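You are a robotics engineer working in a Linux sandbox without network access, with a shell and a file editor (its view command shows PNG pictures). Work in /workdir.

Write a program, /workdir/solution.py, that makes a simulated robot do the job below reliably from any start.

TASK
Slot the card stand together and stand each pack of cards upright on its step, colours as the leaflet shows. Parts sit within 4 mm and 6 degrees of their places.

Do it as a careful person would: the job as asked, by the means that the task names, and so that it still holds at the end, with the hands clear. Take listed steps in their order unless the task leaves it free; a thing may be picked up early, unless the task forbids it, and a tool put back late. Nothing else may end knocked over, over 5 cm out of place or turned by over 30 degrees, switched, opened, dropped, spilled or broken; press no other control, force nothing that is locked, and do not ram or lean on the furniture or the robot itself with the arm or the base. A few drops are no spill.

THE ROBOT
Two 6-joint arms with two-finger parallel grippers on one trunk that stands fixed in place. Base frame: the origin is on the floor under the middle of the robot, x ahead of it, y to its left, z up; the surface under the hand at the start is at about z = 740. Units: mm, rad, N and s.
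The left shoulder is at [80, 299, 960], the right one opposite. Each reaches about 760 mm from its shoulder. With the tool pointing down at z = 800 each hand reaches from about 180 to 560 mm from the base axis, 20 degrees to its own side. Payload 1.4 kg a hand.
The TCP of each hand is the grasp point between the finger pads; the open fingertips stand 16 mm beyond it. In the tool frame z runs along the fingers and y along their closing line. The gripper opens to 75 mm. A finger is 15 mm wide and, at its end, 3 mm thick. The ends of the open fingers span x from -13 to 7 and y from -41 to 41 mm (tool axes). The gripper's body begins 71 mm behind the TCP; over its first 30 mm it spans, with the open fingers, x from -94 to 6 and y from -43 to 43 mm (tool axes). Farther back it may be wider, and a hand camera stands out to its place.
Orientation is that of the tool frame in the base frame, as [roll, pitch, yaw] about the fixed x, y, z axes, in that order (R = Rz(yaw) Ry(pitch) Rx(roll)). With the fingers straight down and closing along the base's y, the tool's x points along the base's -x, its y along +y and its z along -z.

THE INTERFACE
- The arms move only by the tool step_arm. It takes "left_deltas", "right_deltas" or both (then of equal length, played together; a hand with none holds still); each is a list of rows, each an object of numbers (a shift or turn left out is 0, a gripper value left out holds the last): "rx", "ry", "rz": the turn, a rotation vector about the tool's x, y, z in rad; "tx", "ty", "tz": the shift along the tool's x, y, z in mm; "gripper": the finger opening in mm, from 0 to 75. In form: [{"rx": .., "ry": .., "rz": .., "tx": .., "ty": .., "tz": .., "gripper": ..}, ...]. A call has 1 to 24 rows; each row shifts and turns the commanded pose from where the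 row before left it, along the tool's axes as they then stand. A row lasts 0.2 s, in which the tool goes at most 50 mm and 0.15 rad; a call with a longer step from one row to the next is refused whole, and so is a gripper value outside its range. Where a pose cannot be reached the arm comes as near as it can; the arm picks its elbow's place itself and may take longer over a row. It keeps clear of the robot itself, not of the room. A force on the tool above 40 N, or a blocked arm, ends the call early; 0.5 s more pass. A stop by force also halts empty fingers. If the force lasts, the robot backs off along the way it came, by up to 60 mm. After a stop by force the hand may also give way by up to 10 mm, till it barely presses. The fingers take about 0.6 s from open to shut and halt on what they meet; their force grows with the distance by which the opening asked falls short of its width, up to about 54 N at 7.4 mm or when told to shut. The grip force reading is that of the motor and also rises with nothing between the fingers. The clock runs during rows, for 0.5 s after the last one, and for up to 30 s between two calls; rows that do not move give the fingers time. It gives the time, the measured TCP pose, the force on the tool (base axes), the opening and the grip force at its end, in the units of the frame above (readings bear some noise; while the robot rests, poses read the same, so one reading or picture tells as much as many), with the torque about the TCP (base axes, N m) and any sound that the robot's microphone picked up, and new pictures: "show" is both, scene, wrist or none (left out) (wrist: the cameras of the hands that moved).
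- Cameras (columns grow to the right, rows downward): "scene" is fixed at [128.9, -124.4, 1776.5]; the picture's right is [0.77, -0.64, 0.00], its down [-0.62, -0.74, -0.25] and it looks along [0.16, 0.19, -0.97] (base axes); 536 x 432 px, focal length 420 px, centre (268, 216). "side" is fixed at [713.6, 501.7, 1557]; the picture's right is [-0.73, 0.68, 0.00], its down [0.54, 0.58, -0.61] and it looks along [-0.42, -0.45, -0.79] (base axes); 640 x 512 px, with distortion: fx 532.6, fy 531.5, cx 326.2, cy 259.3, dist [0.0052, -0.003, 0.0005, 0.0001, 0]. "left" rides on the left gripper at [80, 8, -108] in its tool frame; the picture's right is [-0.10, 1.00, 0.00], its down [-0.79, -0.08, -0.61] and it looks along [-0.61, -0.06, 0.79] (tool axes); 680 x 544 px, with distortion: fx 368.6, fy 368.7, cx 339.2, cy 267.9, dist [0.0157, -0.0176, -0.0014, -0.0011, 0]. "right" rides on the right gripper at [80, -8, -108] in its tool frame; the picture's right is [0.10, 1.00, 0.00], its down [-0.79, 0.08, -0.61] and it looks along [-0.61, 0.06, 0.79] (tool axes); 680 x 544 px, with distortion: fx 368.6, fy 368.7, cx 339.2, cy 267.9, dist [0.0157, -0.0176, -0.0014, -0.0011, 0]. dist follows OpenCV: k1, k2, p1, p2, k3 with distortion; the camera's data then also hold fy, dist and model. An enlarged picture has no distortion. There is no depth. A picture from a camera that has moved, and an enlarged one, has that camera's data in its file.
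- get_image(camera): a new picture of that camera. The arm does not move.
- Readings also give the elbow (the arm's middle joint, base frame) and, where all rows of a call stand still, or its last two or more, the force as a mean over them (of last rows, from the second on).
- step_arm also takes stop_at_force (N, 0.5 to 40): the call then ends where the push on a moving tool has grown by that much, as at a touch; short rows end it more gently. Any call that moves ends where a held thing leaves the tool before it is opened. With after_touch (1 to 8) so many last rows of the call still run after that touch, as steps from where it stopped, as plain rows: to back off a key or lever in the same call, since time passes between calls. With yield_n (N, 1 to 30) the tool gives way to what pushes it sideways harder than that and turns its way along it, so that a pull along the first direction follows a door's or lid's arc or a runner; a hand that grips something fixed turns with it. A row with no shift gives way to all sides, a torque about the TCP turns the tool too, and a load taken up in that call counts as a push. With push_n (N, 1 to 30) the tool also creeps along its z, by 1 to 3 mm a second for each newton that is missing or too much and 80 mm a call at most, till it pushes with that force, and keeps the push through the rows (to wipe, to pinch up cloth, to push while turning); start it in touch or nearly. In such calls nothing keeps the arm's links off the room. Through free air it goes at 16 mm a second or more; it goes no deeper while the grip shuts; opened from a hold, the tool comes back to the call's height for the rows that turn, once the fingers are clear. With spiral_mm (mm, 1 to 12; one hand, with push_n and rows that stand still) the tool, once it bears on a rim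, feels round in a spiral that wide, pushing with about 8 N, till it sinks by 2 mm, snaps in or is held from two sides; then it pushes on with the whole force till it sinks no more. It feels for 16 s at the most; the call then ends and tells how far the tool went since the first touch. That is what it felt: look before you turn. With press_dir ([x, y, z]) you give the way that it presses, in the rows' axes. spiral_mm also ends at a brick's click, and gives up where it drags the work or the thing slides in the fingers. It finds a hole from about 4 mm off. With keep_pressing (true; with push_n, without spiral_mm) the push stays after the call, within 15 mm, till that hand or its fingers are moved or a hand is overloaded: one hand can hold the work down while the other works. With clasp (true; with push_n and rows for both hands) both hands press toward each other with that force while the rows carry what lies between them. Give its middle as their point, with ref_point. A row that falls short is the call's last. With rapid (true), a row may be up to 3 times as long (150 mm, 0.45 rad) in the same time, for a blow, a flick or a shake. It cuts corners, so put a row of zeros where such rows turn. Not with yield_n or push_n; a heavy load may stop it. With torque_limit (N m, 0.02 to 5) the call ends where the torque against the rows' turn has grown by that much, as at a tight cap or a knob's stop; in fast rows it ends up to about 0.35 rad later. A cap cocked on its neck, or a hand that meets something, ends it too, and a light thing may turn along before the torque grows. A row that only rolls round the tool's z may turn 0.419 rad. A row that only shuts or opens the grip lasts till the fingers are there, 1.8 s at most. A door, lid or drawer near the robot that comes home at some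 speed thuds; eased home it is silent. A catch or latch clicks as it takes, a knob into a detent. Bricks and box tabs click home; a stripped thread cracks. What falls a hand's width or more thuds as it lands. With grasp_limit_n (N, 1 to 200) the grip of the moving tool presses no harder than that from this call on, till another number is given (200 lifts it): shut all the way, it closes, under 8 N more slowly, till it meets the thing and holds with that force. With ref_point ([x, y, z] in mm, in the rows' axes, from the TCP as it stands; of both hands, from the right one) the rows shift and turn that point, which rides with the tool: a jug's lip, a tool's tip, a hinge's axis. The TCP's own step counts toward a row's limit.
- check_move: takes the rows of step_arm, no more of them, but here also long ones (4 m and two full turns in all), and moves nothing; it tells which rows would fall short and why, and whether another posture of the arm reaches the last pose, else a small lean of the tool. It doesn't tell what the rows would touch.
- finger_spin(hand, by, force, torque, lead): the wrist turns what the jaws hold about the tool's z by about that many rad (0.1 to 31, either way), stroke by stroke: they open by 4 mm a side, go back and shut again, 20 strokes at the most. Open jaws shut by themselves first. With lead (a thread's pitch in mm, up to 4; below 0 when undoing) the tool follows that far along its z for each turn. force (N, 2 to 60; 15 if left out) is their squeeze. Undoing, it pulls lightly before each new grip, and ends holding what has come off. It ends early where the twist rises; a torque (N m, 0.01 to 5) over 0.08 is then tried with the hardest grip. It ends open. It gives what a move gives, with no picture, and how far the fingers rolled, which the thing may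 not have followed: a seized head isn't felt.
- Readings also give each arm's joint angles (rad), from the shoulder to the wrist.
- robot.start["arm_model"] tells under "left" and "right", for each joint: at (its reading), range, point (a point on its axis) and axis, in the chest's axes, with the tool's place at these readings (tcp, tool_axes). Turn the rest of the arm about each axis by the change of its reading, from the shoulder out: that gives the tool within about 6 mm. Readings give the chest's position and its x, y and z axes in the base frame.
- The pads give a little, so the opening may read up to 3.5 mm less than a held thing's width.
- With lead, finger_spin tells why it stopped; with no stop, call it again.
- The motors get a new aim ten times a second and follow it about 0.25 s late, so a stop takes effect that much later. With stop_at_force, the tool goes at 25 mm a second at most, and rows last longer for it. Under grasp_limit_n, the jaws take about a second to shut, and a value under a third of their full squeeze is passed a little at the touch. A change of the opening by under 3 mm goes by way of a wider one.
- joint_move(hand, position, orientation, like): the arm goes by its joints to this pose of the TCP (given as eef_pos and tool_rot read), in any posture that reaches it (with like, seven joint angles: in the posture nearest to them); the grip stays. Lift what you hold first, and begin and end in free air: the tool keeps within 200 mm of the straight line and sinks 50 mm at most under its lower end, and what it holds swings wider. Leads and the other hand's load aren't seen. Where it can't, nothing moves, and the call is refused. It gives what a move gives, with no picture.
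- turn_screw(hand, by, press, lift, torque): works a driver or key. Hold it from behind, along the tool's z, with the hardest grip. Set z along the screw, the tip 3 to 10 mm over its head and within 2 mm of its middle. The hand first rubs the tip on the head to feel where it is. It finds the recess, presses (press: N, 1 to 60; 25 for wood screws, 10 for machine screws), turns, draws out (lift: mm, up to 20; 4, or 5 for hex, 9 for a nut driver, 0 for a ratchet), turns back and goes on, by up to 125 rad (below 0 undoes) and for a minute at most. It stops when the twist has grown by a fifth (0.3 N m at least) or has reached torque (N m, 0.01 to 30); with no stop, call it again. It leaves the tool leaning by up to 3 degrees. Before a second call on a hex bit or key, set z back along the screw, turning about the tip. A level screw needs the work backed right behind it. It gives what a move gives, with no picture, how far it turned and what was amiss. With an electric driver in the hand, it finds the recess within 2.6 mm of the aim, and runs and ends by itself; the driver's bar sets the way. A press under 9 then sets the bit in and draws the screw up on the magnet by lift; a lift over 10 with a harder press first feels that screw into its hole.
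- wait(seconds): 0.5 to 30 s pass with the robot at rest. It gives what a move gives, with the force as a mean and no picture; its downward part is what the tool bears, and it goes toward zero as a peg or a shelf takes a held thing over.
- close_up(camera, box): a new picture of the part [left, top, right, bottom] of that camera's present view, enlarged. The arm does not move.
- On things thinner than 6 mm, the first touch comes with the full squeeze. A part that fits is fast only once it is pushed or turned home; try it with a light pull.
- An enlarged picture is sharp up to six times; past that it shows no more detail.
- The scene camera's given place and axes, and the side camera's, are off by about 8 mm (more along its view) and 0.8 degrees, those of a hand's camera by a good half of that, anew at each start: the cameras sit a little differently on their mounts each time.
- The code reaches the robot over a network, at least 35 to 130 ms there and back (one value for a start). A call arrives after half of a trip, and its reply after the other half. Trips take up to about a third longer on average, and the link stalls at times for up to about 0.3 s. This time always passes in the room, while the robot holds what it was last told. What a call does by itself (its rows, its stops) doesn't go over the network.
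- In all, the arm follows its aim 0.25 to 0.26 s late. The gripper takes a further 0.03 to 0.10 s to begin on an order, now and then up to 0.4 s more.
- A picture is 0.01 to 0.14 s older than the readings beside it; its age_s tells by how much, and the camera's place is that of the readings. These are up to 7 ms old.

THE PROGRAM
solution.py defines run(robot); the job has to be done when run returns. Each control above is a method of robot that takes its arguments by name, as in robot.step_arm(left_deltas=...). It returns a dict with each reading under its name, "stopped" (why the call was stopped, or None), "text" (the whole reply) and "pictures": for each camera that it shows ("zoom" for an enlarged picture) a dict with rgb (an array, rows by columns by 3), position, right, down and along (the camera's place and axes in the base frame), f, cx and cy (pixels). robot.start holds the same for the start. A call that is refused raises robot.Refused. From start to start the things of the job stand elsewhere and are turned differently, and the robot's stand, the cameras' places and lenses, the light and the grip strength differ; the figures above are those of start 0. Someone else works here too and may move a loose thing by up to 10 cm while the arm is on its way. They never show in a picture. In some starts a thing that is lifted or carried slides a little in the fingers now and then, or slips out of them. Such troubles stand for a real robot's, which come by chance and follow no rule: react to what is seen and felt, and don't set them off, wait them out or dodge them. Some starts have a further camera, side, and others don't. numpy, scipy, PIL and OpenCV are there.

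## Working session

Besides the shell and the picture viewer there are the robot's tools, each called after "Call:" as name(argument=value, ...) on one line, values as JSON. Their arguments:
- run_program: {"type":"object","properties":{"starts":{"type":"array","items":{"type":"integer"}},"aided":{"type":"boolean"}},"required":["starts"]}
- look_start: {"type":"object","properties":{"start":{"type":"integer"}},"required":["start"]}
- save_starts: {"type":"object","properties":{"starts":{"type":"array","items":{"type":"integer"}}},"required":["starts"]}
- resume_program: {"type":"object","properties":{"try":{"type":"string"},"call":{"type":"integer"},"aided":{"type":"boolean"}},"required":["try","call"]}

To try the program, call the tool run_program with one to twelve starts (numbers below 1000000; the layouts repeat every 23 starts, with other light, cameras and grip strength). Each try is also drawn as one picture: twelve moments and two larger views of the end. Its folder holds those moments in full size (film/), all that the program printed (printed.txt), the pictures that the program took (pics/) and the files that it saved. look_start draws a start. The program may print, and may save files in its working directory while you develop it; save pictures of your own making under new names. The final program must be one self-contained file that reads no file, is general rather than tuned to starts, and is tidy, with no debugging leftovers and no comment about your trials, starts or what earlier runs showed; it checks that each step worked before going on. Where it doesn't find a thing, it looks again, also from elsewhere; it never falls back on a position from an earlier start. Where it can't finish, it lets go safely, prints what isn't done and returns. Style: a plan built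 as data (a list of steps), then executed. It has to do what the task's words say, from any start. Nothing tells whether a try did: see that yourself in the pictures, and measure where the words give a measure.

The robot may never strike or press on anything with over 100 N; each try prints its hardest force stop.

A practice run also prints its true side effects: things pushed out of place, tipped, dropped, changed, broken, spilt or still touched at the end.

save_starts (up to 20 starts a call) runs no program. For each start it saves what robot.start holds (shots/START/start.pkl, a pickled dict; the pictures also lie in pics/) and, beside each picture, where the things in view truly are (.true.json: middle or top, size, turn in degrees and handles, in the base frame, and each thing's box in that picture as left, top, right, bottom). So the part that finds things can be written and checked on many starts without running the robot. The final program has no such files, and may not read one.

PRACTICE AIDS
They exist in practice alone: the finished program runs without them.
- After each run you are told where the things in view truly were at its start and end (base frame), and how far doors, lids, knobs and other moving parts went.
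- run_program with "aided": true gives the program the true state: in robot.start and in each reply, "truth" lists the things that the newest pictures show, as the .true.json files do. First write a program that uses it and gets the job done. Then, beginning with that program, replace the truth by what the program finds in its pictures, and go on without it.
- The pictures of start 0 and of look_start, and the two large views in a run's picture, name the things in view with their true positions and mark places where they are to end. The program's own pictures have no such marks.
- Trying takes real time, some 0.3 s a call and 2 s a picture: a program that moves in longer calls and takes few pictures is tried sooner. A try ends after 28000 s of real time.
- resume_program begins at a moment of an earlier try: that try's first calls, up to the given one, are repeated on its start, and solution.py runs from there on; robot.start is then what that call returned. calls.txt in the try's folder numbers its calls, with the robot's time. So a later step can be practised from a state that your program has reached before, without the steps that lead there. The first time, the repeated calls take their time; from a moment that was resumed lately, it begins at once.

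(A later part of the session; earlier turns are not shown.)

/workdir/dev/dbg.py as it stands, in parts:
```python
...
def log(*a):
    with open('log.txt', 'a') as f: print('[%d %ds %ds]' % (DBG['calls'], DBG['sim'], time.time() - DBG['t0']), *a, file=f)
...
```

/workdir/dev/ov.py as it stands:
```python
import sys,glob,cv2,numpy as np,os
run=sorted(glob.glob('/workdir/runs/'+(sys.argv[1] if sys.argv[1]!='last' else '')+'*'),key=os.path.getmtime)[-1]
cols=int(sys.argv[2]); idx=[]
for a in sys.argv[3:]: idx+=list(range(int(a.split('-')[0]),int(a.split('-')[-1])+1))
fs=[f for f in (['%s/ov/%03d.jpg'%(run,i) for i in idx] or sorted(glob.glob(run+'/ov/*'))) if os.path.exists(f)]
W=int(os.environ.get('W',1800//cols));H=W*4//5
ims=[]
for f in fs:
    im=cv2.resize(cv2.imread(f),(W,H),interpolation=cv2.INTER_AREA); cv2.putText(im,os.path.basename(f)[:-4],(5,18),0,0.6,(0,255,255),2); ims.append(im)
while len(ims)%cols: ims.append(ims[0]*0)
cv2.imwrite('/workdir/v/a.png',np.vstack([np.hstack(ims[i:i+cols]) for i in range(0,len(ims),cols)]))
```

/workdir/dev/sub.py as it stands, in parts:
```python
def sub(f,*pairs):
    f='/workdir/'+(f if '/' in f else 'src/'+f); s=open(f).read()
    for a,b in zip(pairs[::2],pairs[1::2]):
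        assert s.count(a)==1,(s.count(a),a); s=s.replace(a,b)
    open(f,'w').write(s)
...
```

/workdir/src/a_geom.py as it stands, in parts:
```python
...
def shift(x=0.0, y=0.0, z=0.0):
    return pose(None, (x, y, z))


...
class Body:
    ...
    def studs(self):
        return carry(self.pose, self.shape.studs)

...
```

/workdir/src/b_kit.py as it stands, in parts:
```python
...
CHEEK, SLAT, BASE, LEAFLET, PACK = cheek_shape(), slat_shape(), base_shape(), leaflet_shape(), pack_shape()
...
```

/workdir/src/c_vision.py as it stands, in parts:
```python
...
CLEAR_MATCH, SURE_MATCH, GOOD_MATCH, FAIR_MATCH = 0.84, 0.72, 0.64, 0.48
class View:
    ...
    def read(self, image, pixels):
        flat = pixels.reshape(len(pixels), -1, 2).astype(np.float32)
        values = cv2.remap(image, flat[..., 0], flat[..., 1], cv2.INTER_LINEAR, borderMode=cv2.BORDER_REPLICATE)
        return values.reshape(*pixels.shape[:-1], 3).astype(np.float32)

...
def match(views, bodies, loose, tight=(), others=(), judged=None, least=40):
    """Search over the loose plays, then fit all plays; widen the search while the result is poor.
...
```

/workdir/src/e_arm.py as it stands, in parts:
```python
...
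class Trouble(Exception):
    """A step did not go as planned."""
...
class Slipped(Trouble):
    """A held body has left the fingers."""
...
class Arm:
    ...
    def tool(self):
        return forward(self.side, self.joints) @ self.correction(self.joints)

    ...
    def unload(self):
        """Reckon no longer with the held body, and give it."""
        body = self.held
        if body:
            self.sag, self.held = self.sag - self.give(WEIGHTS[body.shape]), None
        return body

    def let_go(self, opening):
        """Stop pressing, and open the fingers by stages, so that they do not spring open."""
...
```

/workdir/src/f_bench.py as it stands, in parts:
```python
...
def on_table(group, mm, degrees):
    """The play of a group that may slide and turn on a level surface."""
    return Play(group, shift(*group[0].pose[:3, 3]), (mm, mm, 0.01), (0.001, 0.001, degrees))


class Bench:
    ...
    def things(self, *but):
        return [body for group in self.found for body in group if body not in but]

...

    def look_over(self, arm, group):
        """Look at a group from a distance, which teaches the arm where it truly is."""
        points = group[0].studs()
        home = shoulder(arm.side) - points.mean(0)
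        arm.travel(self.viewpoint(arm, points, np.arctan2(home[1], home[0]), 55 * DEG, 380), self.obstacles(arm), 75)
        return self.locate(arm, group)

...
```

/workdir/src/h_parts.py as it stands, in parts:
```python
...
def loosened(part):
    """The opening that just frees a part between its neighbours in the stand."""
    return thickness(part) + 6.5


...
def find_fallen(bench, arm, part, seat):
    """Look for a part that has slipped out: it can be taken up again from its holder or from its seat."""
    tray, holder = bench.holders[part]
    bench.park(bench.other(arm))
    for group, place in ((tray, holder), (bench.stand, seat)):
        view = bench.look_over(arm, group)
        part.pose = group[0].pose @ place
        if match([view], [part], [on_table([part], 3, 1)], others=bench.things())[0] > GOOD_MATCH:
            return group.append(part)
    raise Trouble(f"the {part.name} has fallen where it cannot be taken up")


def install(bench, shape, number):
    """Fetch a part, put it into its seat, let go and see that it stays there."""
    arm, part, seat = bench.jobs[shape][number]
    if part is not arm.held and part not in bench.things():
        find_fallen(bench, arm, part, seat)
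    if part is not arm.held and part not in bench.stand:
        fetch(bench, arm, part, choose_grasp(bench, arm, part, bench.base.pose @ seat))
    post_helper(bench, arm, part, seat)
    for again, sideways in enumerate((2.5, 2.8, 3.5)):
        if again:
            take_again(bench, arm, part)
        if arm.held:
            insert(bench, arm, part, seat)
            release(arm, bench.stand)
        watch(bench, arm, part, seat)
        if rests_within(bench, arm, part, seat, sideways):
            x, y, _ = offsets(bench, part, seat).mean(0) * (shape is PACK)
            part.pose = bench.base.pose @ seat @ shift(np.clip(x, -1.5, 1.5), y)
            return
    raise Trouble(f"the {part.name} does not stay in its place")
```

```bash
cd /workdir && grep -n -B4 -A12 "TROUBLE the base" runs/027_start99/log.txt | cut -c1-200; grep -n -B5 -A9 "TROUBLE" runs/027_start107/log.txt | cut -c1-200; sed -n '/STEP stand its pack on step 4/,/STEP stand its pack on step 5/p' runs/027_start107/log.txt | grep "watch\|rests" | cut -c1-150; grep -A6 inspect runs/027_start107/log.txt
```

```text
455-[434 970s 677s]    viewpoint left 140 32 340 0
456-[434 970s 677s]    travel left via 0 checks 0 ends [60. 60.] goal [-1.15 -0.12  1.54  1.13 -0.26 -0.47] 32
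457-[436 971s 679s]    shot 122 [0.61 0.61 0.61 0.61] [473 289]
458-[436 971s 679s]    located left moved [ 3.67 -0.83  0.43 -0.09  0.09  0.26] prior [3.45 3.28 2.86 0.64 0.67 0.71] [0.61]
459:[436 971s 679s] TROUBLE the base is not where it should be
460-[436 971s 680s]    travel left via 0 checks 0 ends [60. 60.] goal [ 0.72 -0.24  1.83  1.19  0.07  0.22] 32
461-[437 976s 683s]    travel right via 0 checks 0 ends [47. 60.] goal [-0.69 -0.16  1.6   1.38 -0.08 -0.24] 32
462-[440 980s 689s]    shot 123 [0.84] [895 750]
463-[440 980s 689s]    viewpoint left 140 32 340 0
464-[440 980s 690s]    travel left via 0 checks 0 ends [60. 60.] goal [-1.13 -0.13  1.54  1.13 -0.25 -0.45] 32
465-[442 987s 694s]    shot 124 [0.63 0.63 0.63 0.63] [516 326]
466-[442 987s 694s]    located left moved [ 2.76  2.    0.71 -0.13  0.17  0.12] prior [3.47 3.26 2.87 0.64 0.68 0.7 ] [0.63]
467-[442 987s 695s]    travel right via 1 checks 38 ends [60.   30.63] goal [ 0.59  0.3   1.25  1.43 -0.3  -1.02] 32
468-[444 993s 700s]    shot 125 [0.69 0.69 0.69 0.69] [743 509 232 230]
469-[444 993s 700s]    hold moved [ 2.39  0.52 -1.86 -0.05 -1.06 -0.87] base [355.49 -90.96] 0.28
470-[444 993s 700s]   watch [ 4.57  0.8  98.77  0.51 -2.32 -1.97] F [ 1.4  0.1 -0.7]
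471-[446 1001s 704s]    settle right 2.87 sag [  7.56  -5.9  -14.9   26.12   1.29   4.8 ]
363-[337 755s 535s]    located left moved [  3.4  -10.84   6.08   0.88   0.2   -0.89] prior [5.26 4.57 4.59 0.9  0.88 0.97] [0.84 0.98]
364-[339 762s 537s]    settle left 4.43 sag [-0.42  5.11 -6.36  1.48 -2.8   2.91]
365-[340 768s 539s]    settle left 4.43 sag [-0.14 -1.47 -6.85  3.64  1.06  9.72]
366-[341 768s 541s]    shot 100 [0.8] [437 351 107 102]
367-[341 768s 541s]    located left moved [-3.61  4.79 -6.32 -1.26 -0.18  0.89] prior [3.6  3.36 3.23 0.62 0.59 0.66] [0.8  0.95]
368:[341 768s 541s] TROUBLE the slat is not where it should be
369-[342 772s 542s]    travel left via 0 checks 0 ends [25.82 60.  ] goal [ 0.71 -0.3   1.86  1.19  0.04  0.19] 32
370-[343 776s 544s]    travel right via 0 checks 0 ends [60. 60.] goal [-0.77 -0.24  1.83  1.22 -0.1  -0.27] 32
371-[346 779s 547s]    shot 101 [0.94] [823 773]
372-[346 779s 548s]   grasp ((0, (0, 0, 52)), -1.5707963267948966, 45) slack 0.52 reach 0.07 cost 4.8 free 4.0
373-[346 779s 548s]    travel left via 0 checks 0 ends [60.   24.75] goal [-0.16  1.15  0.51  1.24  0.73  1.38] 32
374-[348 786s 551s]    shot 102 [0.76] [424 324  76  66]
375-[348 786s 551s]    located left moved [-2.22  2.68 -4.84 -1.15 -0.12  0.85] prior [3.48 3.29 3.13 0.6  0.57 0.64] [0.76 0.87]
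376-[350 794s 554s]    settle left 18.47 sag [  0.9    6.43  38.09 -21.93  -0.11  -3.09]
377-[352 800s 556s]    settle left 14.98 sag [ 3.42 -0.76  4.26 -4.3   2.69  5.93]
[516 1203s 837s]   watch [ -3.75  -2.36 101.03  -0.23  -1.96  -0.92] F [1.6 0.7 1.3]
[519 1210s 842s]   watch [-5.25 -0.56 73.01 -0.04  0.22 -0.15] F [-1.4 -0.6 -2.6]
[521 1216s 846s]   watch [-4.94 -0.18 74.51  0.05 -0.11  0.07] F [-0.5  1.  -1.1]
[525 1227s 856s]   watch [ 2.52 -1.63 11.42 -0.05  0.26  0.06] F [ 2.4  0.7 -0.4]
[527 1233s 863s]   watch [ 0.92 -2.1  -0.94 -0.29 -0.32 -0.41] F [-1.  -0.2  0.1]
[527 1233s 863s]   rests [-0.28 -1.1   0.23 -0.29 -0.32 -0.41]
[534 1244s 872s]   watch [ 0.51 -3.78 -1.61 -0.65 -1.32 -0.65] F [1.1 1.2 1.3]
[534 1244s 872s]   rests [-1.65 -1.98  0.5  -0.65 -1.32 -0.65]
[580 1352s 960s]   inspect [1.   0.99 0.93 1.   0.99] 
 [[-0.84 -1.9   0.   -0.   -0.25 -0.21]
 [ 0.65 -2.2   0.   -0.   -0.07 -0.08]
 [-0.39 -1.77  0.   -0.   -0.43 -0.08]
 [-1.2  -3.13 -0.   -0.   -1.14 -0.02]
 [-0.69  0.51 -0.01  0.   -1.09 -0.4 ]]
[580 1352s 960s] STEP draw the hands back
```

```bash
cd /workdir && cat > dev/packs.py <<'E'
import sys,glob,re,numpy as np
np.set_printoptions(precision=1,suppress=True,linewidth=200)
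def nums(l): return np.array([float(x) for x in re.findall(r'\[([^\]]*)\]',l)[1].split()])
R=[]
for d in sorted(sum([glob.glob('/workdir/runs/%s*'%a) for a in sys.argv[1:]],[])):
    try: s=open(d+'/log.txt').read()
    except: continue
    if ' inspect ' not in s: continue
    ins=[np.array([[float(x) for x in l.strip(' []').split()] for l in p.split('\n')[1:6]]) for p in s.split(' inspect ')[1:]]
    rows=[]
    for k,p in enumerate(s.split('STEP stand its')[1:]):
        L=[l for l in p.split('\n') if ' rests ' in l]; W=[l for l in p.split('\n') if ' watch ' in l]
        rows.append((nums(L[0])[1],nums(L[-2])[1],nums(L[-1])[1],nums(W[-1])[1],ins[-1][k,1],len(L),ins[0][k,4],nums(L[-1])[4]))
    rows=np.array(rows); R+=list(rows); print(d[-12:],'pre',rows[:,1],'post',rows[:,2],'insp',rows[:,4],'lean',rows[:,6],rows[:,7],len(ins))
R=np.array(R); np.set_printoptions(precision=2); print('mean',R.mean(0),'sd',R.std(0)); 
for k in (1,2,3): print(k,(R[:,4]-R[:,k]).mean().round(2),(R[:,4]-R[:,k]).std().round(2))
print(np.linalg.lstsq(np.c_[R[:,2],R[:,3],R[:,0]*0+1],R[:,4],rcond=None)[:2])
E
python3 dev/packs.py 024 027; sed -n '/STEP slot in slat 6/,/STEP stand/p' runs/027_start107/log.txt | cut -c1-170 | head -32; W=600 python3 dev/ov.py 027_start99 3 122 124 125; cp v/a.png v/b.png;  W=600 python3 dev/ov.py 027_start107 3 99 100 102; python3 -c "
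import cv2,numpy as np; cv2.imwrite('/workdir/v/a.png',np.vstack([cv2.imread('/workdir/v/b.png'),cv2.imread('/workdir/v/a.png')]))"
```

```text
/024_start70 pre [ 1.3 -0.6  0.4 -0.6  0.7] post [ 1.5  0.1  0.2 -0.2  0.9] insp [ 1.8  0.2 -0.   0.1  0.6] lean [ 0.1 -0.5 -1.  -0.5 -1. ] [-0.5 -0.5 -0.  -0.1  0.2] 1
/024_start78 pre [-1.2 -1.   1.5 -0.   0.6] post [-1.2 -0.2  2.4 -0.1  0.6] insp [-1.4 -0.2  1.7 -0.2 -0.2] lean [-1.  -1.1 -1.4 -0.8 -0.9] [-0.7 -0.4  0.  -0.8 -0.2] 1
/024_start80 pre [-0.5 -0.5 -0.1 -1.  -0.4] post [-0.3 -0.3 -0.  -1.7 -0.5] insp [ 0.1 -0.1  0.1 -1.9 -1.7] lean [ 0.2  0.  -0.6 -1.1 -1.4] [-0.4 -0.  -0.3 -0.5  0.5] 1
/024_start84 pre [-0.6 -0.9 -0.9  0.3  1.2] post [-0.6 -0.7  0.8  1.2  1.4] insp [-1.  -1.3 -0.1  0.6  0.7] lean [-0.5 -1.2 -1.4 -1.2 -1.6] [-0.3 -0.2 -0.  -0.2 -0.1] 1
/024_start86 pre [ 0.2  1.  -0.6 -0.2 -0.8] post [ 0.3  1.1 -0.2  0.2 -0.7] insp [ 0.5  1.  -0.3  0.4  0.2] lean [-0.2 -0.3 -0.1 -0.7 -0.9] [-0.1 -0.2  0.3 -0.  -0.2] 1
/024_start87 pre [-0.   0.2  1.3 -1.1  0.9] post [ 0.2  0.6  0.9 -0.8  1. ] insp [ 0.6  0.9  0.8 -0.6  0.6] lean [ 0.1 -0.  -0.8 -0.3 -1.3] [-0.7  0.  -0.1 -0.1 -0. ] 1
/024_start90 pre [ 0.6 -0.8  0.2  0.3 -0.8] post [ 0.6 -0.7  0.5  0.6 -0.9] insp [ 0.3 -0.8  0.4  0.6 -0.8] lean [-0.1 -0.6 -0.8 -0.8 -1.8] [-0.1 -0.7 -0.6  0.1 -0.4] 1
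/024_start91 pre [-0.   0.3  0.9  0.2  0.4] post [-0.2  0.3  0.8 -0.1  0.5] insp [0.4 0.7 1.  0.4 1. ] lean [ 0.1  0.  -0.7 -9.1 -0.4] [-0.5 -0.2 -0.2 -0.1 -0. ] 2
027_start102 pre [-0.6 -0.3 -0.3  0.8 -0.1] post [-0.7 -0.3  0.   0.7  0.3] insp [-0.6 -0.8 -0.4 -0.2 -0.2] lean [-0.3 -1.1 -1.  -1.5 -1.3] [-0.8 -0.3  0.  -0.1 -0.5] 1
027_start105 pre [ 0.4 -0.5  0.3 -0.4 -0.7] post [ 0.6 -1.1  1.6 -0.3  0. ] insp [ 0.4 -1.6  0.8 -0.8 -1.1] lean [-0.3 -0.8 -0.7 -0.5 -1.3] [-0.4 -0.1  0.3 -0.2  0.1] 1
027_start107 pre [-0.2  0.3  0.2 -1.1 -0.1] post [ 0.  -0.7 -0.4 -2.   2. ] insp [-1.9 -2.2 -1.8 -3.1  0.5] lean [-0.2 -0.1 -0.4 -1.1 -1.1] [ 1.3  0.2 -0.6 -1.3 -0.7] 1
027_start109 pre [-1.2  1.2  0.1 -0.5 -1. ] post [-1.   1.2  0.3 -0.8 -1.2] insp [-0.8  0.8 -0.4 -1.6 -1.9] lean [-6.3  0.5  0.2  0.4 -0.1] [-0.6 -0.2  0.   0.5 -0.5] 2
027_start114 pre [-0.9 -0.8  0.2 -0.5  1. ] post [-1.5 -2.   0.  -0.5 -0.1] insp [-1.6 -2.2 -0.4 -1.1 -0.8] lean [-0.3 -0.4 -0.5 -1.2 -1.2] [-0.6 -0.6  0.  -0.5 -0.1] 1
/027_start92 pre [-0.3  1.1 -0.6 -0.5 -0.2] post [-0.5  0.6 -2.  -0.7 -1. ] insp [-0.4  0.8 -1.7 -0.2 -0.5] lean [ 0.1 -0.6 -0.8 -0.8 -1.6] [-0.3 -0.6 -0.9  0.1  0.2] 1
/027_start93 pre [-0.8 -1.6  0.1  0.2 -0.5] post [-1.8 -1.6  0.3  0.6 -0.4] insp [-2.4 -2.4 -0.6 -0.3 -1.4] lean [-0.3 -0.4 -0.5 -0.9 -1.5] [-0.7 -0.1  0.1 -0.2 -0.1] 1
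/027_start95 pre [-0.2 -0.8  0.2  1.   0.1] post [-0.3 -0.8  0.8  0.   0.2] insp [-0.6 -1.   0.4 -0.4 -0.7] lean [-0.6 -0.9 -1.3 -1.7 -2.2] [-0.5 -0.5 -0.7 -0.1 -0.3] 1
/027_start99 pre [ 0.7 -0.4 -0.8  1.   1.2] post [-0.5 -0.6 -0.9  0.8  1.3] insp [-0.3 -0.7 -1.2  0.5  0.7] lean [-6.6 -0.1 -0.5 -0.7 -1.1] [-0.6 -0.8 -0.2 -0.2 -0.3] 2
mean [-0.38 -0.07 -0.07 -0.77 -0.35  2.41 -0.94 -0.24] sd [1.1  0.71 0.9  1.16 1.   0.66 1.36 0.36]
1 -0.28 0.72
2 -0.29 0.54
3 0.42 0.66
(array([ 0.6 ,  0.28, -0.09]), array([22.81]))
[335 751s 531s] STEP slot in slat 6
[335 751s 532s]   grasp ((0, (0, 0, 52)), -1.5707963267948966, 45) slack 0.54 reach 0.09 cost 4.3 free 4.0
[335 751s 532s]    travel left via 1 checks 10 ends [32.74 24.15] goal [-0.17  1.16  0.53  1.26  0.73  1.37] 32
[337 755s 535s]    shot 99 [0.84] [370 312  65  64]
[337 755s 535s]    located left moved [  3.4  -10.84   6.08   0.88   0.2   -0.89] prior [5.26 4.57 4.59 0.9  0.88 0.97] [0.84 0.98]
[339 762s 537s]    settle left 4.43 sag [-0.42  5.11 -6.36  1.48 -2.8   2.91]
[340 768s 539s]    settle left 4.43 sag [-0.14 -1.47 -6.85  3.64  1.06  9.72]
[341 768s 541s]    shot 100 [0.8] [437 351 107 102]
[341 768s 541s]    located left moved [-3.61  4.79 -6.32 -1.26 -0.18  0.89] prior [3.6  3.36 3.23 0.62 0.59 0.66] [0.8  0.95]
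[341 768s 541s] TROUBLE the slat is not where it should be
[342 772s 542s]    travel left via 0 checks 0 ends [25.82 60.  ] goal [ 0.71 -0.3   1.86  1.19  0.04  0.19] 32
[343 776s 544s]    travel right via 0 checks 0 ends [60. 60.] goal [-0.77 -0.24  1.83  1.22 -0.1  -0.27] 32
[346 779s 547s]    shot 101 [0.94] [823 773]
[346 779s 548s]   grasp ((0, (0, 0, 52)), -1.5707963267948966, 45) slack 0.52 reach 0.07 cost 4.8 free 4.0
[346 779s 548s]    travel left via 0 checks 0 ends [60.   24.75] goal [-0.16  1.15  0.51  1.24  0.73  1.38] 32
[348 786s 551s]    shot 102 [0.76] [424 324  76  66]
[348 786s 551s]    located left moved [-2.22  2.68 -4.84 -1.15 -0.12  0.85] prior [3.48 3.29 3.13 0.6  0.57 0.64] [0.76 0.87]
[350 794s 554s]    settle left 18.47 sag [  0.9    6.43  38.09 -21.93  -0.11  -3.09]
[352 800s 556s]    settle left 14.98 sag [ 3.42 -0.76  4.26 -4.3   2.69  5.93]
[353 800s 557s]    shot 103 [0.82] [428 349 109 100]
[353 800s 557s]    located left moved [-1.81 -1.66  1.06  0.11 -0.02  0.2 ] prior [3.61 3.37 3.23 0.62 0.59 0.66] [0.82 0.92]
[355 810s 561s]    settle left 5.53 sag [-1.01 10.88 -6.27  6.37  0.28  1.49]
[356 815s 562s]    settle left 6.02 sag [-0.02  3.95 -7.19 -0.    0.22  8.89]
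[357 817s 563s]   gripped 5.1 q [-0.16  1.31  0.5   1.17  0.74  1.38]
[360 824s 568s]    viewpoint right 220 32 340 0
[360 824s 568s]    travel right via 0 checks 0 ends [60. 60.] goal [ 0.41 -0.16  1.5   1.21 -0.17 -0.15] 32
[362 827s 570s]    shot 104 [0.92] [258 237]
[362 827s 570s]    located right moved [ 0.66  0.08  1.83  0.25  0.22 -0.03] prior [3.45 3.1  2.94 0.65 0.69 0.68] [0.92]
[362 827s 571s]    travel left via 1 checks 1 ends [60.   30.81] goal [-0.65  0.69  0.76  1.1   0.56  0.74] 32
[364 830s 573s]    shot 105 [0.98] [467 458 175 173]
[364 830s 573s]    hold moved [-0.61  2.02 -3.69  0.79 -0.07  0.18] base [406.85 -55.22] 0.42
[364 830s 573s]   watch [-12.23   6.12  72.4    1.59   1.72   0.04] F [-1.7  0.9 -1.8]
```

View /workdir/v/a.png

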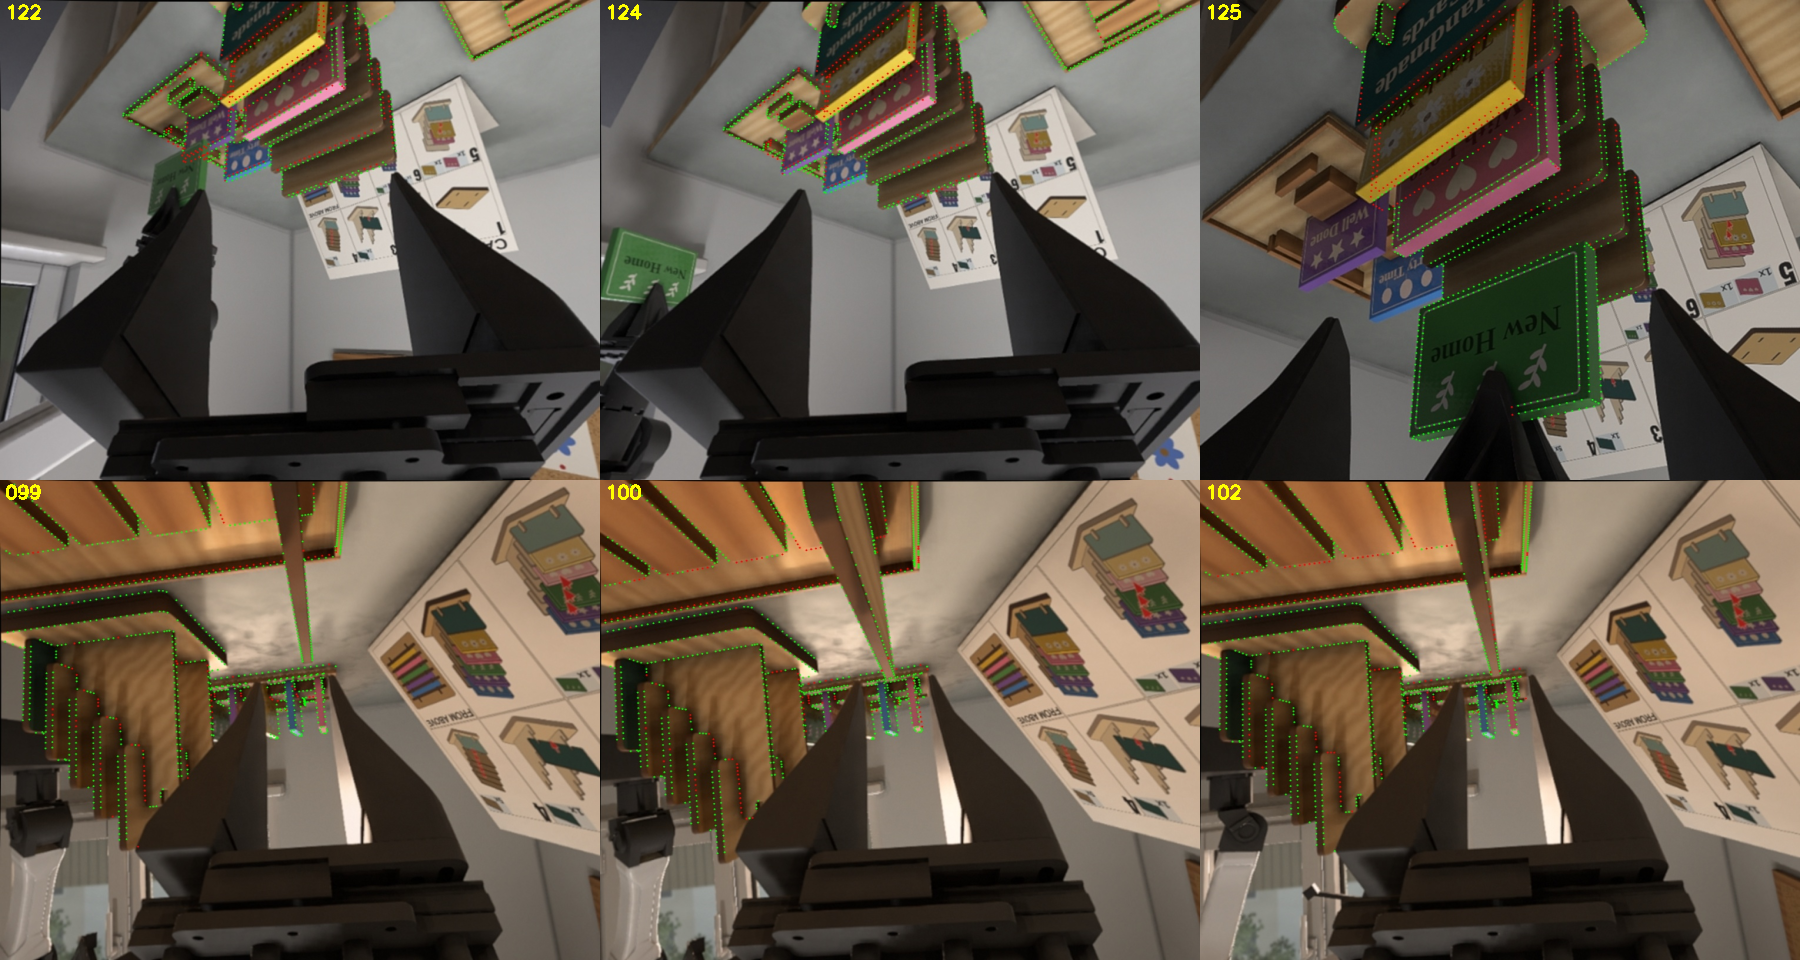

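```bash
cd /workdir && python3 - <<'E'
exec(open('dev/sub.py').read())
sub('f_bench.py','''    def look_over(self, arm, group):
        """Look at a group from a distance, which teaches the arm where it truly is."""
        points = group[0].studs()
''','''    def look_over(self, arm, group, part=None):
        """Look at a group, or a part of it, from a distance, which teaches the arm where it truly is."""
        points = (part or group[0]).studs()
''')
sub('h_parts.py','''        view = bench.look_over(arm, group)
        part.pose = group[0].pose @ place
        if match([view], [part], [on_table([part], 3, 1)], others=bench.things())[0] > GOOD_MATCH:
            return group.append(part)
    raise Trouble(f"the {part.name} has fallen where it cannot be taken up")
''','''        part.pose = group[0].pose @ place
        view = bench.look_over(arm, group, part)
        if match([view], [part], [on_table([part], 3, 1)], others=bench.things())[0] > GOOD_MATCH:
            group.append(part)
            return
    raise Trouble(f"the {part.name} has slipped out and is neither in its holder nor in its seat")
''','(2.5, 2.8, 3.5)','(2.2, 2.7, 3.5)')
open('dev/x11.py','w').write('''
_r11 = run
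def run(robot):
    global fetch, insert
    ofetch, oins, done = fetch, insert, set()
    def drop(arm, why):
        log('INJECT', why); body = arm.unload(); arm.let_go(loosened(body)); raise Slipped(body)
    def number(bench, part): return [j[1] for j in bench.jobs[part.shape]].index(part)
    def fe(bench, arm, part, grasp):
        if number(bench, part) == {CHEEK: 0, SLAT: 2, PACK: 0}[part.shape] and part not in done:
            done.add(part)
            def glide(tool, stride): del arm.glide; arm.glide(shift(z=8) @ arm.tool()); drop(arm, 'holder')
            arm.glide = glide
        ofetch(bench, arm, part, grasp)
    def ins(bench, arm, part, seat):
        if number(bench, part) in {CHEEK: [1], SLAT: [0, 5], PACK: [1, 4]}[part.shape] and part not in done:
            done.add(part)
            def press(*a): del arm.press; drop(arm, 'seat')
            arm.press = press
        oins(bench, arm, part, seat)
    fetch, insert = fe, ins
    _r11(robot)
''')
E
python3 dev/build.py dev/x11.py
```

```text
1818 lines
```

Call:
run_program(starts=[4,14,20,13], aided=true)

```text
start 4: the program ran to its end; ended at 2010 s after 748 calls; force stops 0; side effects: none; picture: runs/030_start4/film.png
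truly, at the start (base frame, mm): card stand base middle [435.0, -9.0, 749.0], turned 161.0 degrees; stepped cheek middle [485.0, 343.0, 838.0], turned -83.0 degrees; stepped cheek middle [505.0, -355.0, 838.0], turned -95.0 degrees; teal name slat middle [400.0, 214.0, 790.0], turned -83.0 degrees; plain slat middle [439.0, 219.0, 790.0], turned -83.0 degrees; plain slat middle [479.0, 223.0, 790.0], turned -83.0 degrees; plain slat middle [519.0, 228.0, 790.0], turned -83.0 degrees; plain slat middle [559.0, 233.0, 790.0], turned -83.0 degrees; plain slat middle [598.0, 238.0, 790.0], turned -83.0 degrees; yellow notecard pack middle [514.0, -239.0, 793.0], turned -95.0 degrees; pink notecard pack middle [612.0, -247.0, 793.0], turned -95.0 degrees; green notecard pack middle [417.0, -231.0, 793.0], turned -95.0 degrees; purple notecard pack middle [465.0, -235.0, 793.0], turned -95.0 degrees; blue notecard pack middle [563.0, -243.0, 793.0], turned -95.0 degrees; slat tray middle [495.0, 256.0, 756.0], turned -83.0 degrees; card pack tray middle [511.0, -275.0, 756.0], turned -95.0 degrees
truly, at the end (base frame, mm): card stand base middle [431.0, 27.0, 749.0], turned -69.0 degrees; stepped cheek middle [415.0, 70.0, 837.0], turned -69.0 degrees; stepped cheek middle [447.0, -14.0, 837.0], turned -69.0 degrees; teal name slat middle [382.0, 9.0, 802.0], turned -69.0 degrees; plain slat middle [401.0, 16.0, 828.0], turned -69.0 degrees; plain slat middle [417.0, 22.0, 861.0], turned -69.0 degrees; plain slat middle [441.0, 32.0, 880.0], turned -69.0 degrees; plain slat middle [460.0, 39.0, 906.0], turned -69.0 degrees; plain slat middle [480.0, 47.0, 932.0], turned -69.0 degrees; yellow notecard pack middle [391.0, 11.0, 859.0], turned -69.0 degrees; pink notecard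 pack middle [405.0, 17.0, 885.0], turned -69.0 degrees; green notecard pack middle [417.0, 22.0, 910.0], turned -69.0 degrees; purple notecard pack middle [466.0, -229.0, 793.0], turned -95.0 degrees; blue notecard pack middle [564.0, -243.0, 793.0], turned -95.0 degrees; card pack tray middle [512.0, -275.0, 756.0], turned -95.0 degrees
While trying to slot in cheek 1: the cheek slipped out of the fingers
While trying to slot in cheek 2: the cheek slipped out of the fingers
While trying to slot in cheek 2: the base is not where it should be
While trying to slot in slat 1: the slat slipped out of the fingers
While trying to slot in slat 3: the slat slipped out of the fingers
While trying to slot in slat 6: the slat slipped out of the fingers
While trying to stand its pack on step 1: the pack slipped out of the fingers
While trying to stand its pack on step 2: the pack slipped out of the fingers
While trying to stand its pack on step 4: the pack or the stand is not seen where it should be
While trying to stand its pack on step 4: the base is not where it should be
While trying to stand its pack on step 4: the right arm did not get there: out of reach
While trying to stand its pack on step 4: the right arm did not get there: out of reach
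While trying to stand its pack on step 4: the right arm did not get there: out of reach
While trying to stand its pack on step 4: the right arm did not get there: out of reach
While trying to let go: the right arm did not get there: out of reach
While trying to let go: the right arm did not get there: out of reach
Stopped because the right arm did not get there: out of reach. Not done: stand its pack on step 4; stand its pack on step 5; see that all is in place; draw the hands back.

start 14: the program ran to its end; ended at 1046 s after 507 calls; force stops 0; side effects: stand pack yellow is still touched; stand pack pink is still touched; picture: runs/030_start14/film.png
truly, at the start (base frame, mm): card stand base middle [456.0, 35.0, 749.0], turned -58.0 degrees; stepped cheek middle [445.0, 391.0, 838.0], turned -91.0 degrees; stepped cheek middle [458.0, -314.0, 838.0], turned -90.0 degrees; teal name slat middle [342.0, 275.0, 790.0], turned -91.0 degrees; plain slat middle [382.0, 275.0, 790.0], turned -91.0 degrees; plain slat middle [422.0, 274.0, 790.0], turned -91.0 degrees; plain slat middle [462.0, 273.0, 790.0], turned -91.0 degrees; plain slat middle [502.0, 272.0, 790.0], turned -91.0 degrees; plain slat middle [542.0, 271.0, 790.0], turned -91.0 degrees; yellow notecard pack middle [457.0, -198.0, 793.0], turned -90.0 degrees; pink notecard pack middle [555.0, -197.0, 793.0], turned -90.0 degrees; green notecard pack middle [359.0, -198.0, 793.0], turned -90.0 degrees; purple notecard pack middle [408.0, -198.0, 793.0], turned -90.0 degrees; blue notecard pack middle [506.0, -197.0, 793.0], turned -90.0 degrees; slat tray middle [443.0, 303.0, 756.0], turned -91.0 degrees; card pack tray middle [457.0, -234.0, 756.0], turned -90.0 degrees
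truly, at the end (base frame, mm): card stand base middle [389.0, 51.0, 749.0], turned -60.0 degrees; stepped cheek middle [368.0, 85.0, 838.0], turned -60.0 degrees; stepped cheek middle [414.0, 8.0, 838.0], turned -60.0 degrees; teal name slat middle [343.0, 23.0, 802.0], turned -59.0 degrees; plain slat middle [361.0, 31.0, 829.0], turned -59.0 degrees; plain slat middle [381.0, 42.0, 854.0], turned -59.0 degrees; plain slat middle [400.0, 51.0, 880.0], turned -59.0 degrees; plain slat middle [419.0, 61.0, 906.0], turned -59.0 degrees; plain slat middle [437.0, 70.0, 932.0], turned -59.0 degrees; yellow notecard pack middle [354.0, 16.0, 859.0], turned -59.0 degrees; pink notecard pack middle [359.0, 36.0, 885.0], turned -59.0 degrees; green notecard pack middle [359.0, -198.0, 793.0], turned -90.0 degrees; purple notecard pack middle [408.0, -198.0, 793.0], turned -90.0 degrees; blue notecard pack middle [506.0, -197.0, 793.0], turned -90.0 degrees; card pack tray middle [457.0, -234.0, 756.0], turned -90.0 degrees; slat tray middle [442.0, 303.0, 756.0], turned -91.0 degrees
While trying to slot in cheek 1: the cheek slipped out of the fingers
While trying to slot in cheek 2: the cheek slipped out of the fingers
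While trying to slot in cheek 2: the base is not where it should be
While trying to slot in slat 1: the slat slipped out of the fingers
While trying to slot in slat 3: the slat slipped out of the fingers
While trying to slot in slat 3: the slat has slipped out and is neither in its holder nor in its seat
While trying to slot in slat 6: the slat slipped out of the fingers
While trying to stand its pack on step 1: the pack slipped out of the fingers
While trying to stand its pack on step 2: the pack slipped out of the fingers
While trying to stand its pack on step 2: the fingers missed the pack
While trying to stand its pack on step 2: the fingers missed the pack
While trying to stand its pack on step 2: the base is not where it should be
While trying to stand its pack on step 2: the right arm did not get there: out of reach
While trying to stand its pack on step 2: the right arm did not get there: out of reach
While trying to let go: the right arm did not get there: out of reach
While trying to let go: the right arm did not get there: out of reach
While trying to let go: the right arm did not get there: out of reach
While trying to let go: the right arm did not get there: out of reach
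While trying to let go: the right arm did not get there: out of reach
While trying to let go: the right arm did not get there: out of reach
Stopped because the right arm did not get there: out of reach. Not done: stand its pack on step 2; stand its pack on step 3; stand its pack on step 4; stand its pack on step 5; see that all is in place; draw the hands back.

start 20: the program ran to its end; ended at 650 s after 288 calls; force stops 1, the hardest at 42 N; side effects: none; picture: runs/030_start20/film.png
truly, at the start (base frame, mm): card stand base middle [435.0, -3.0, 749.0], turned 117.0 degrees; stepped cheek middle [450.0, 343.0, 838.0], turned -90.0 degrees; stepped cheek middle [448.0, -346.0, 838.0], turned -89.0 degrees; teal name slat middle [350.0, 225.0, 790.0], turned -90.0 degrees; plain slat middle [390.0, 225.0, 790.0], turned -90.0 degrees; plain slat middle [430.0, 225.0, 790.0], turned -90.0 degrees; plain slat middle [470.0, 225.0, 790.0], turned -90.0 degrees; plain slat middle [510.0, 225.0, 790.0], turned -90.0 degrees; plain slat middle [550.0, 225.0, 790.0], turned -90.0 degrees; yellow notecard pack middle [445.0, -230.0, 793.0], turned -89.0 degrees; pink notecard pack middle [543.0, -227.0, 793.0], turned -89.0 degrees; green notecard pack middle [347.0, -232.0, 793.0], turned -89.0 degrees; purple notecard pack middle [396.0, -231.0, 793.0], turned -89.0 degrees; blue notecard pack middle [494.0, -228.0, 793.0], turned -89.0 degrees; card pack tray middle [446.0, -266.0, 756.0], turned -89.0 degrees; slat tray middle [450.0, 255.0, 756.0], turned -90.0 degrees
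truly, at the end (base frame, mm): card stand base middle [390.0, 42.0, 749.0], turned -79.0 degrees; stepped cheek middle [381.0, 86.0, 837.0], turned -79.0 degrees; stepped cheek middle [398.0, -3.0, 837.0], turned -79.0 degrees; teal name slat middle [338.0, 32.0, 802.0], turned -79.0 degrees; plain slat middle [350.0, 231.0, 790.0], turned -90.0 degrees; plain slat middle [430.0, 225.0, 790.0], turned -90.0 degrees; plain slat middle [470.0, 225.0, 790.0], turned -90.0 degrees; plain slat middle [510.0, 225.0, 790.0], turned -90.0 degrees; plain slat middle [550.0, 225.0, 790.0], turned -90.0 degrees; yellow notecard pack middle [445.0, -230.0, 793.0], turned -89.0 degrees; pink notecard pack middle [543.0, -227.0, 793.0], turned -89.0 degrees; green notecard pack middle [347.0, -232.0, 793.0], turned -89.0 degrees; purple notecard pack middle [396.0, -231.0, 793.0], turned -89.0 degrees; blue notecard pack middle [494.0, -228.0, 793.0], turned -89.0 degrees; card pack tray middle [446.0, -266.0, 756.0], turned -89.0 degrees; slat tray middle [450.0, 256.0, 756.0], turned -90.0 degrees
While trying to slot in cheek 1: the cheek slipped out of the fingers
While trying to slot in cheek 2: the cheek slipped out of the fingers
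While trying to slot in cheek 2: the base is not where it should be
While trying to slot in slat 1: the slat slipped out of the fingers
While trying to slot in slat 1: the left arm did not get there: stopped in row 10 (left hand): the force on the tool passed its limit at 42 N (the readings are from after the stop); the commanded pose is now the measured one
While trying to slot in slat 1: the base is not where it should be
While trying to slot in slat 1: the left arm did not get there: out of reach
While trying to slot in slat 1: the base is not where it should be
While trying to slot in slat 1: the left arm did not get there: out of reach
Stopped because the left arm did not get there: out of reach. Not done: slot in slat 1; slot in slat 2; slot in slat 3; slot in slat 4; slot in slat 5; slot in slat 6; stand its pack on step 1; stand its pack on step 2; stand its pack on step 3; stand its pack on step 4; stand its pack on step 5; see that all is in place; draw the hands back.

start 13: the program ran to its end; ended at 1183 s after 542 calls; force stops 3, the hardest at 41 N; side effects: stand pack blue is still touched; picture: runs/030_start13/film.png
truly, at the start (base frame, mm): card stand base middle [439.0, -100.0, 749.0], turned -64.0 degrees; stepped cheek middle [500.0, 254.0, 838.0], turned -90.0 degrees; stepped cheek middle [508.0, -469.0, 838.0], turned -85.0 degrees; teal name slat middle [399.0, 136.0, 790.0], turned -90.0 degrees; plain slat middle [439.0, 136.0, 790.0], turned -90.0 degrees; plain slat middle [479.0, 136.0, 790.0], turned -90.0 degrees; plain slat middle [519.0, 135.0, 790.0], turned -90.0 degrees; plain slat middle [559.0, 135.0, 790.0], turned -90.0 degrees; plain slat middle [599.0, 135.0, 790.0], turned -90.0 degrees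; yellow notecard pack middle [499.0, -353.0, 793.0], turned -85.0 degrees; pink notecard pack middle [596.0, -345.0, 793.0], turned -85.0 degrees; green notecard pack middle [401.0, -361.0, 793.0], turned -85.0 degrees; purple notecard pack middle [450.0, -357.0, 793.0], turned -85.0 degrees; blue notecard pack middle [547.0, -349.0, 793.0], turned -85.0 degrees; slat tray middle [500.0, 166.0, 756.0], turned -90.0 degrees; card pack tray middle [501.0, -389.0, 756.0], turned -85.0 degrees
truly, at the end (base frame, mm): card stand base middle [424.0, -52.0, 749.0], turned -76.0 degrees; stepped cheek middle [414.0, -8.0, 837.0], turned -76.0 degrees; stepped cheek middle [436.0, -96.0, 837.0], turned -76.0 degrees; teal name slat middle [374.0, -65.0, 802.0], turned -76.0 degrees; plain slat middle [394.0, -60.0, 828.0], turned -76.0 degrees; plain slat middle [414.0, -54.0, 854.0], turned -76.0 degrees; plain slat middle [435.0, -49.0, 880.0], turned -76.0 degrees; plain slat middle [455.0, -44.0, 906.0], turned -76.0 degrees; plain slat middle [476.0, -39.0, 932.0], turned -76.0 degrees; yellow notecard pack middle [383.0, -63.0, 859.0], turned -76.0 degrees; pink notecard pack middle [404.0, -58.0, 885.0], turned -76.0 degrees; green notecard pack middle [401.0, -361.0, 793.0], turned -85.0 degrees; purple notecard pack middle [450.0, -357.0, 793.0], turned -85.0 degrees; blue notecard pack middle [536.0, -346.0, 814.0], turned -77.0 degrees; card pack tray middle [502.0, -389.0, 756.0], turned -86.0 degrees; card stand leaflet middle [820.0, -75.0, 873.0], turned -103.0 degrees
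While trying to slot in cheek 1: the cheek slipped out of the fingers
While trying to slot in cheek 2: the cheek slipped out of the fingers
While trying to slot in cheek 2: the base is not where it should be
While trying to slot in slat 1: the slat slipped out of the fingers
While trying to slot in slat 3: the slat slipped out of the fingers
While trying to slot in slat 6: the slat slipped out of the fingers
While trying to stand its pack on step 1: the pack slipped out of the fingers
While trying to stand its pack on step 2: the pack slipped out of the fingers
While trying to stand its pack on step 2: the pack is not where it should be
While trying to stand its pack on step 2: the pack is not where it should be
While trying to stand its pack on step 2: the pack is not where it should be
While trying to stand its pack on step 2: the right arm did not get there: stopped in row 6 (right hand): the force on the tool passed its limit at 40 N (the readings are from after the stop); the commanded pose is now the measured one
While trying to stand its pack on step 2: the right arm did not get there: stopped in row 9 (right hand): the force on the tool passed its limit at 40 N (the readings are from after the stop); the commanded pose is now the measured one
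While trying to let go: the right arm did not get there: stopped in row 3 (right hand): the force on the tool passed its limit at 41 N (the readings are from after the stop); the commanded pose is now the measured one
While trying to let go: the right arm did not get there: out of reach
While trying to let go: the right arm did not get there: stopped in row 19 (right hand): the arm was blocked; the commanded pose is now the measured one
While trying to let go: the right arm did not get there: out of reach
While trying to let go: the right arm did not get there: out of reach
While trying to let go: the right arm did not get there: stopped in row 12 (right hand): the arm was blocked; the commanded pose is now the measured one
Stopped because the right arm did not get there: stopped in row 9 (right hand): the force on the tool passed its limit at 40 N (the readings are from after the stop); the commanded pose is now the measured one. Not done: stand its pack on step 2; stand its pack on step 3; stand its pack on step 4; stand its pack on step 5; see that all is in place; draw the hands back.
```

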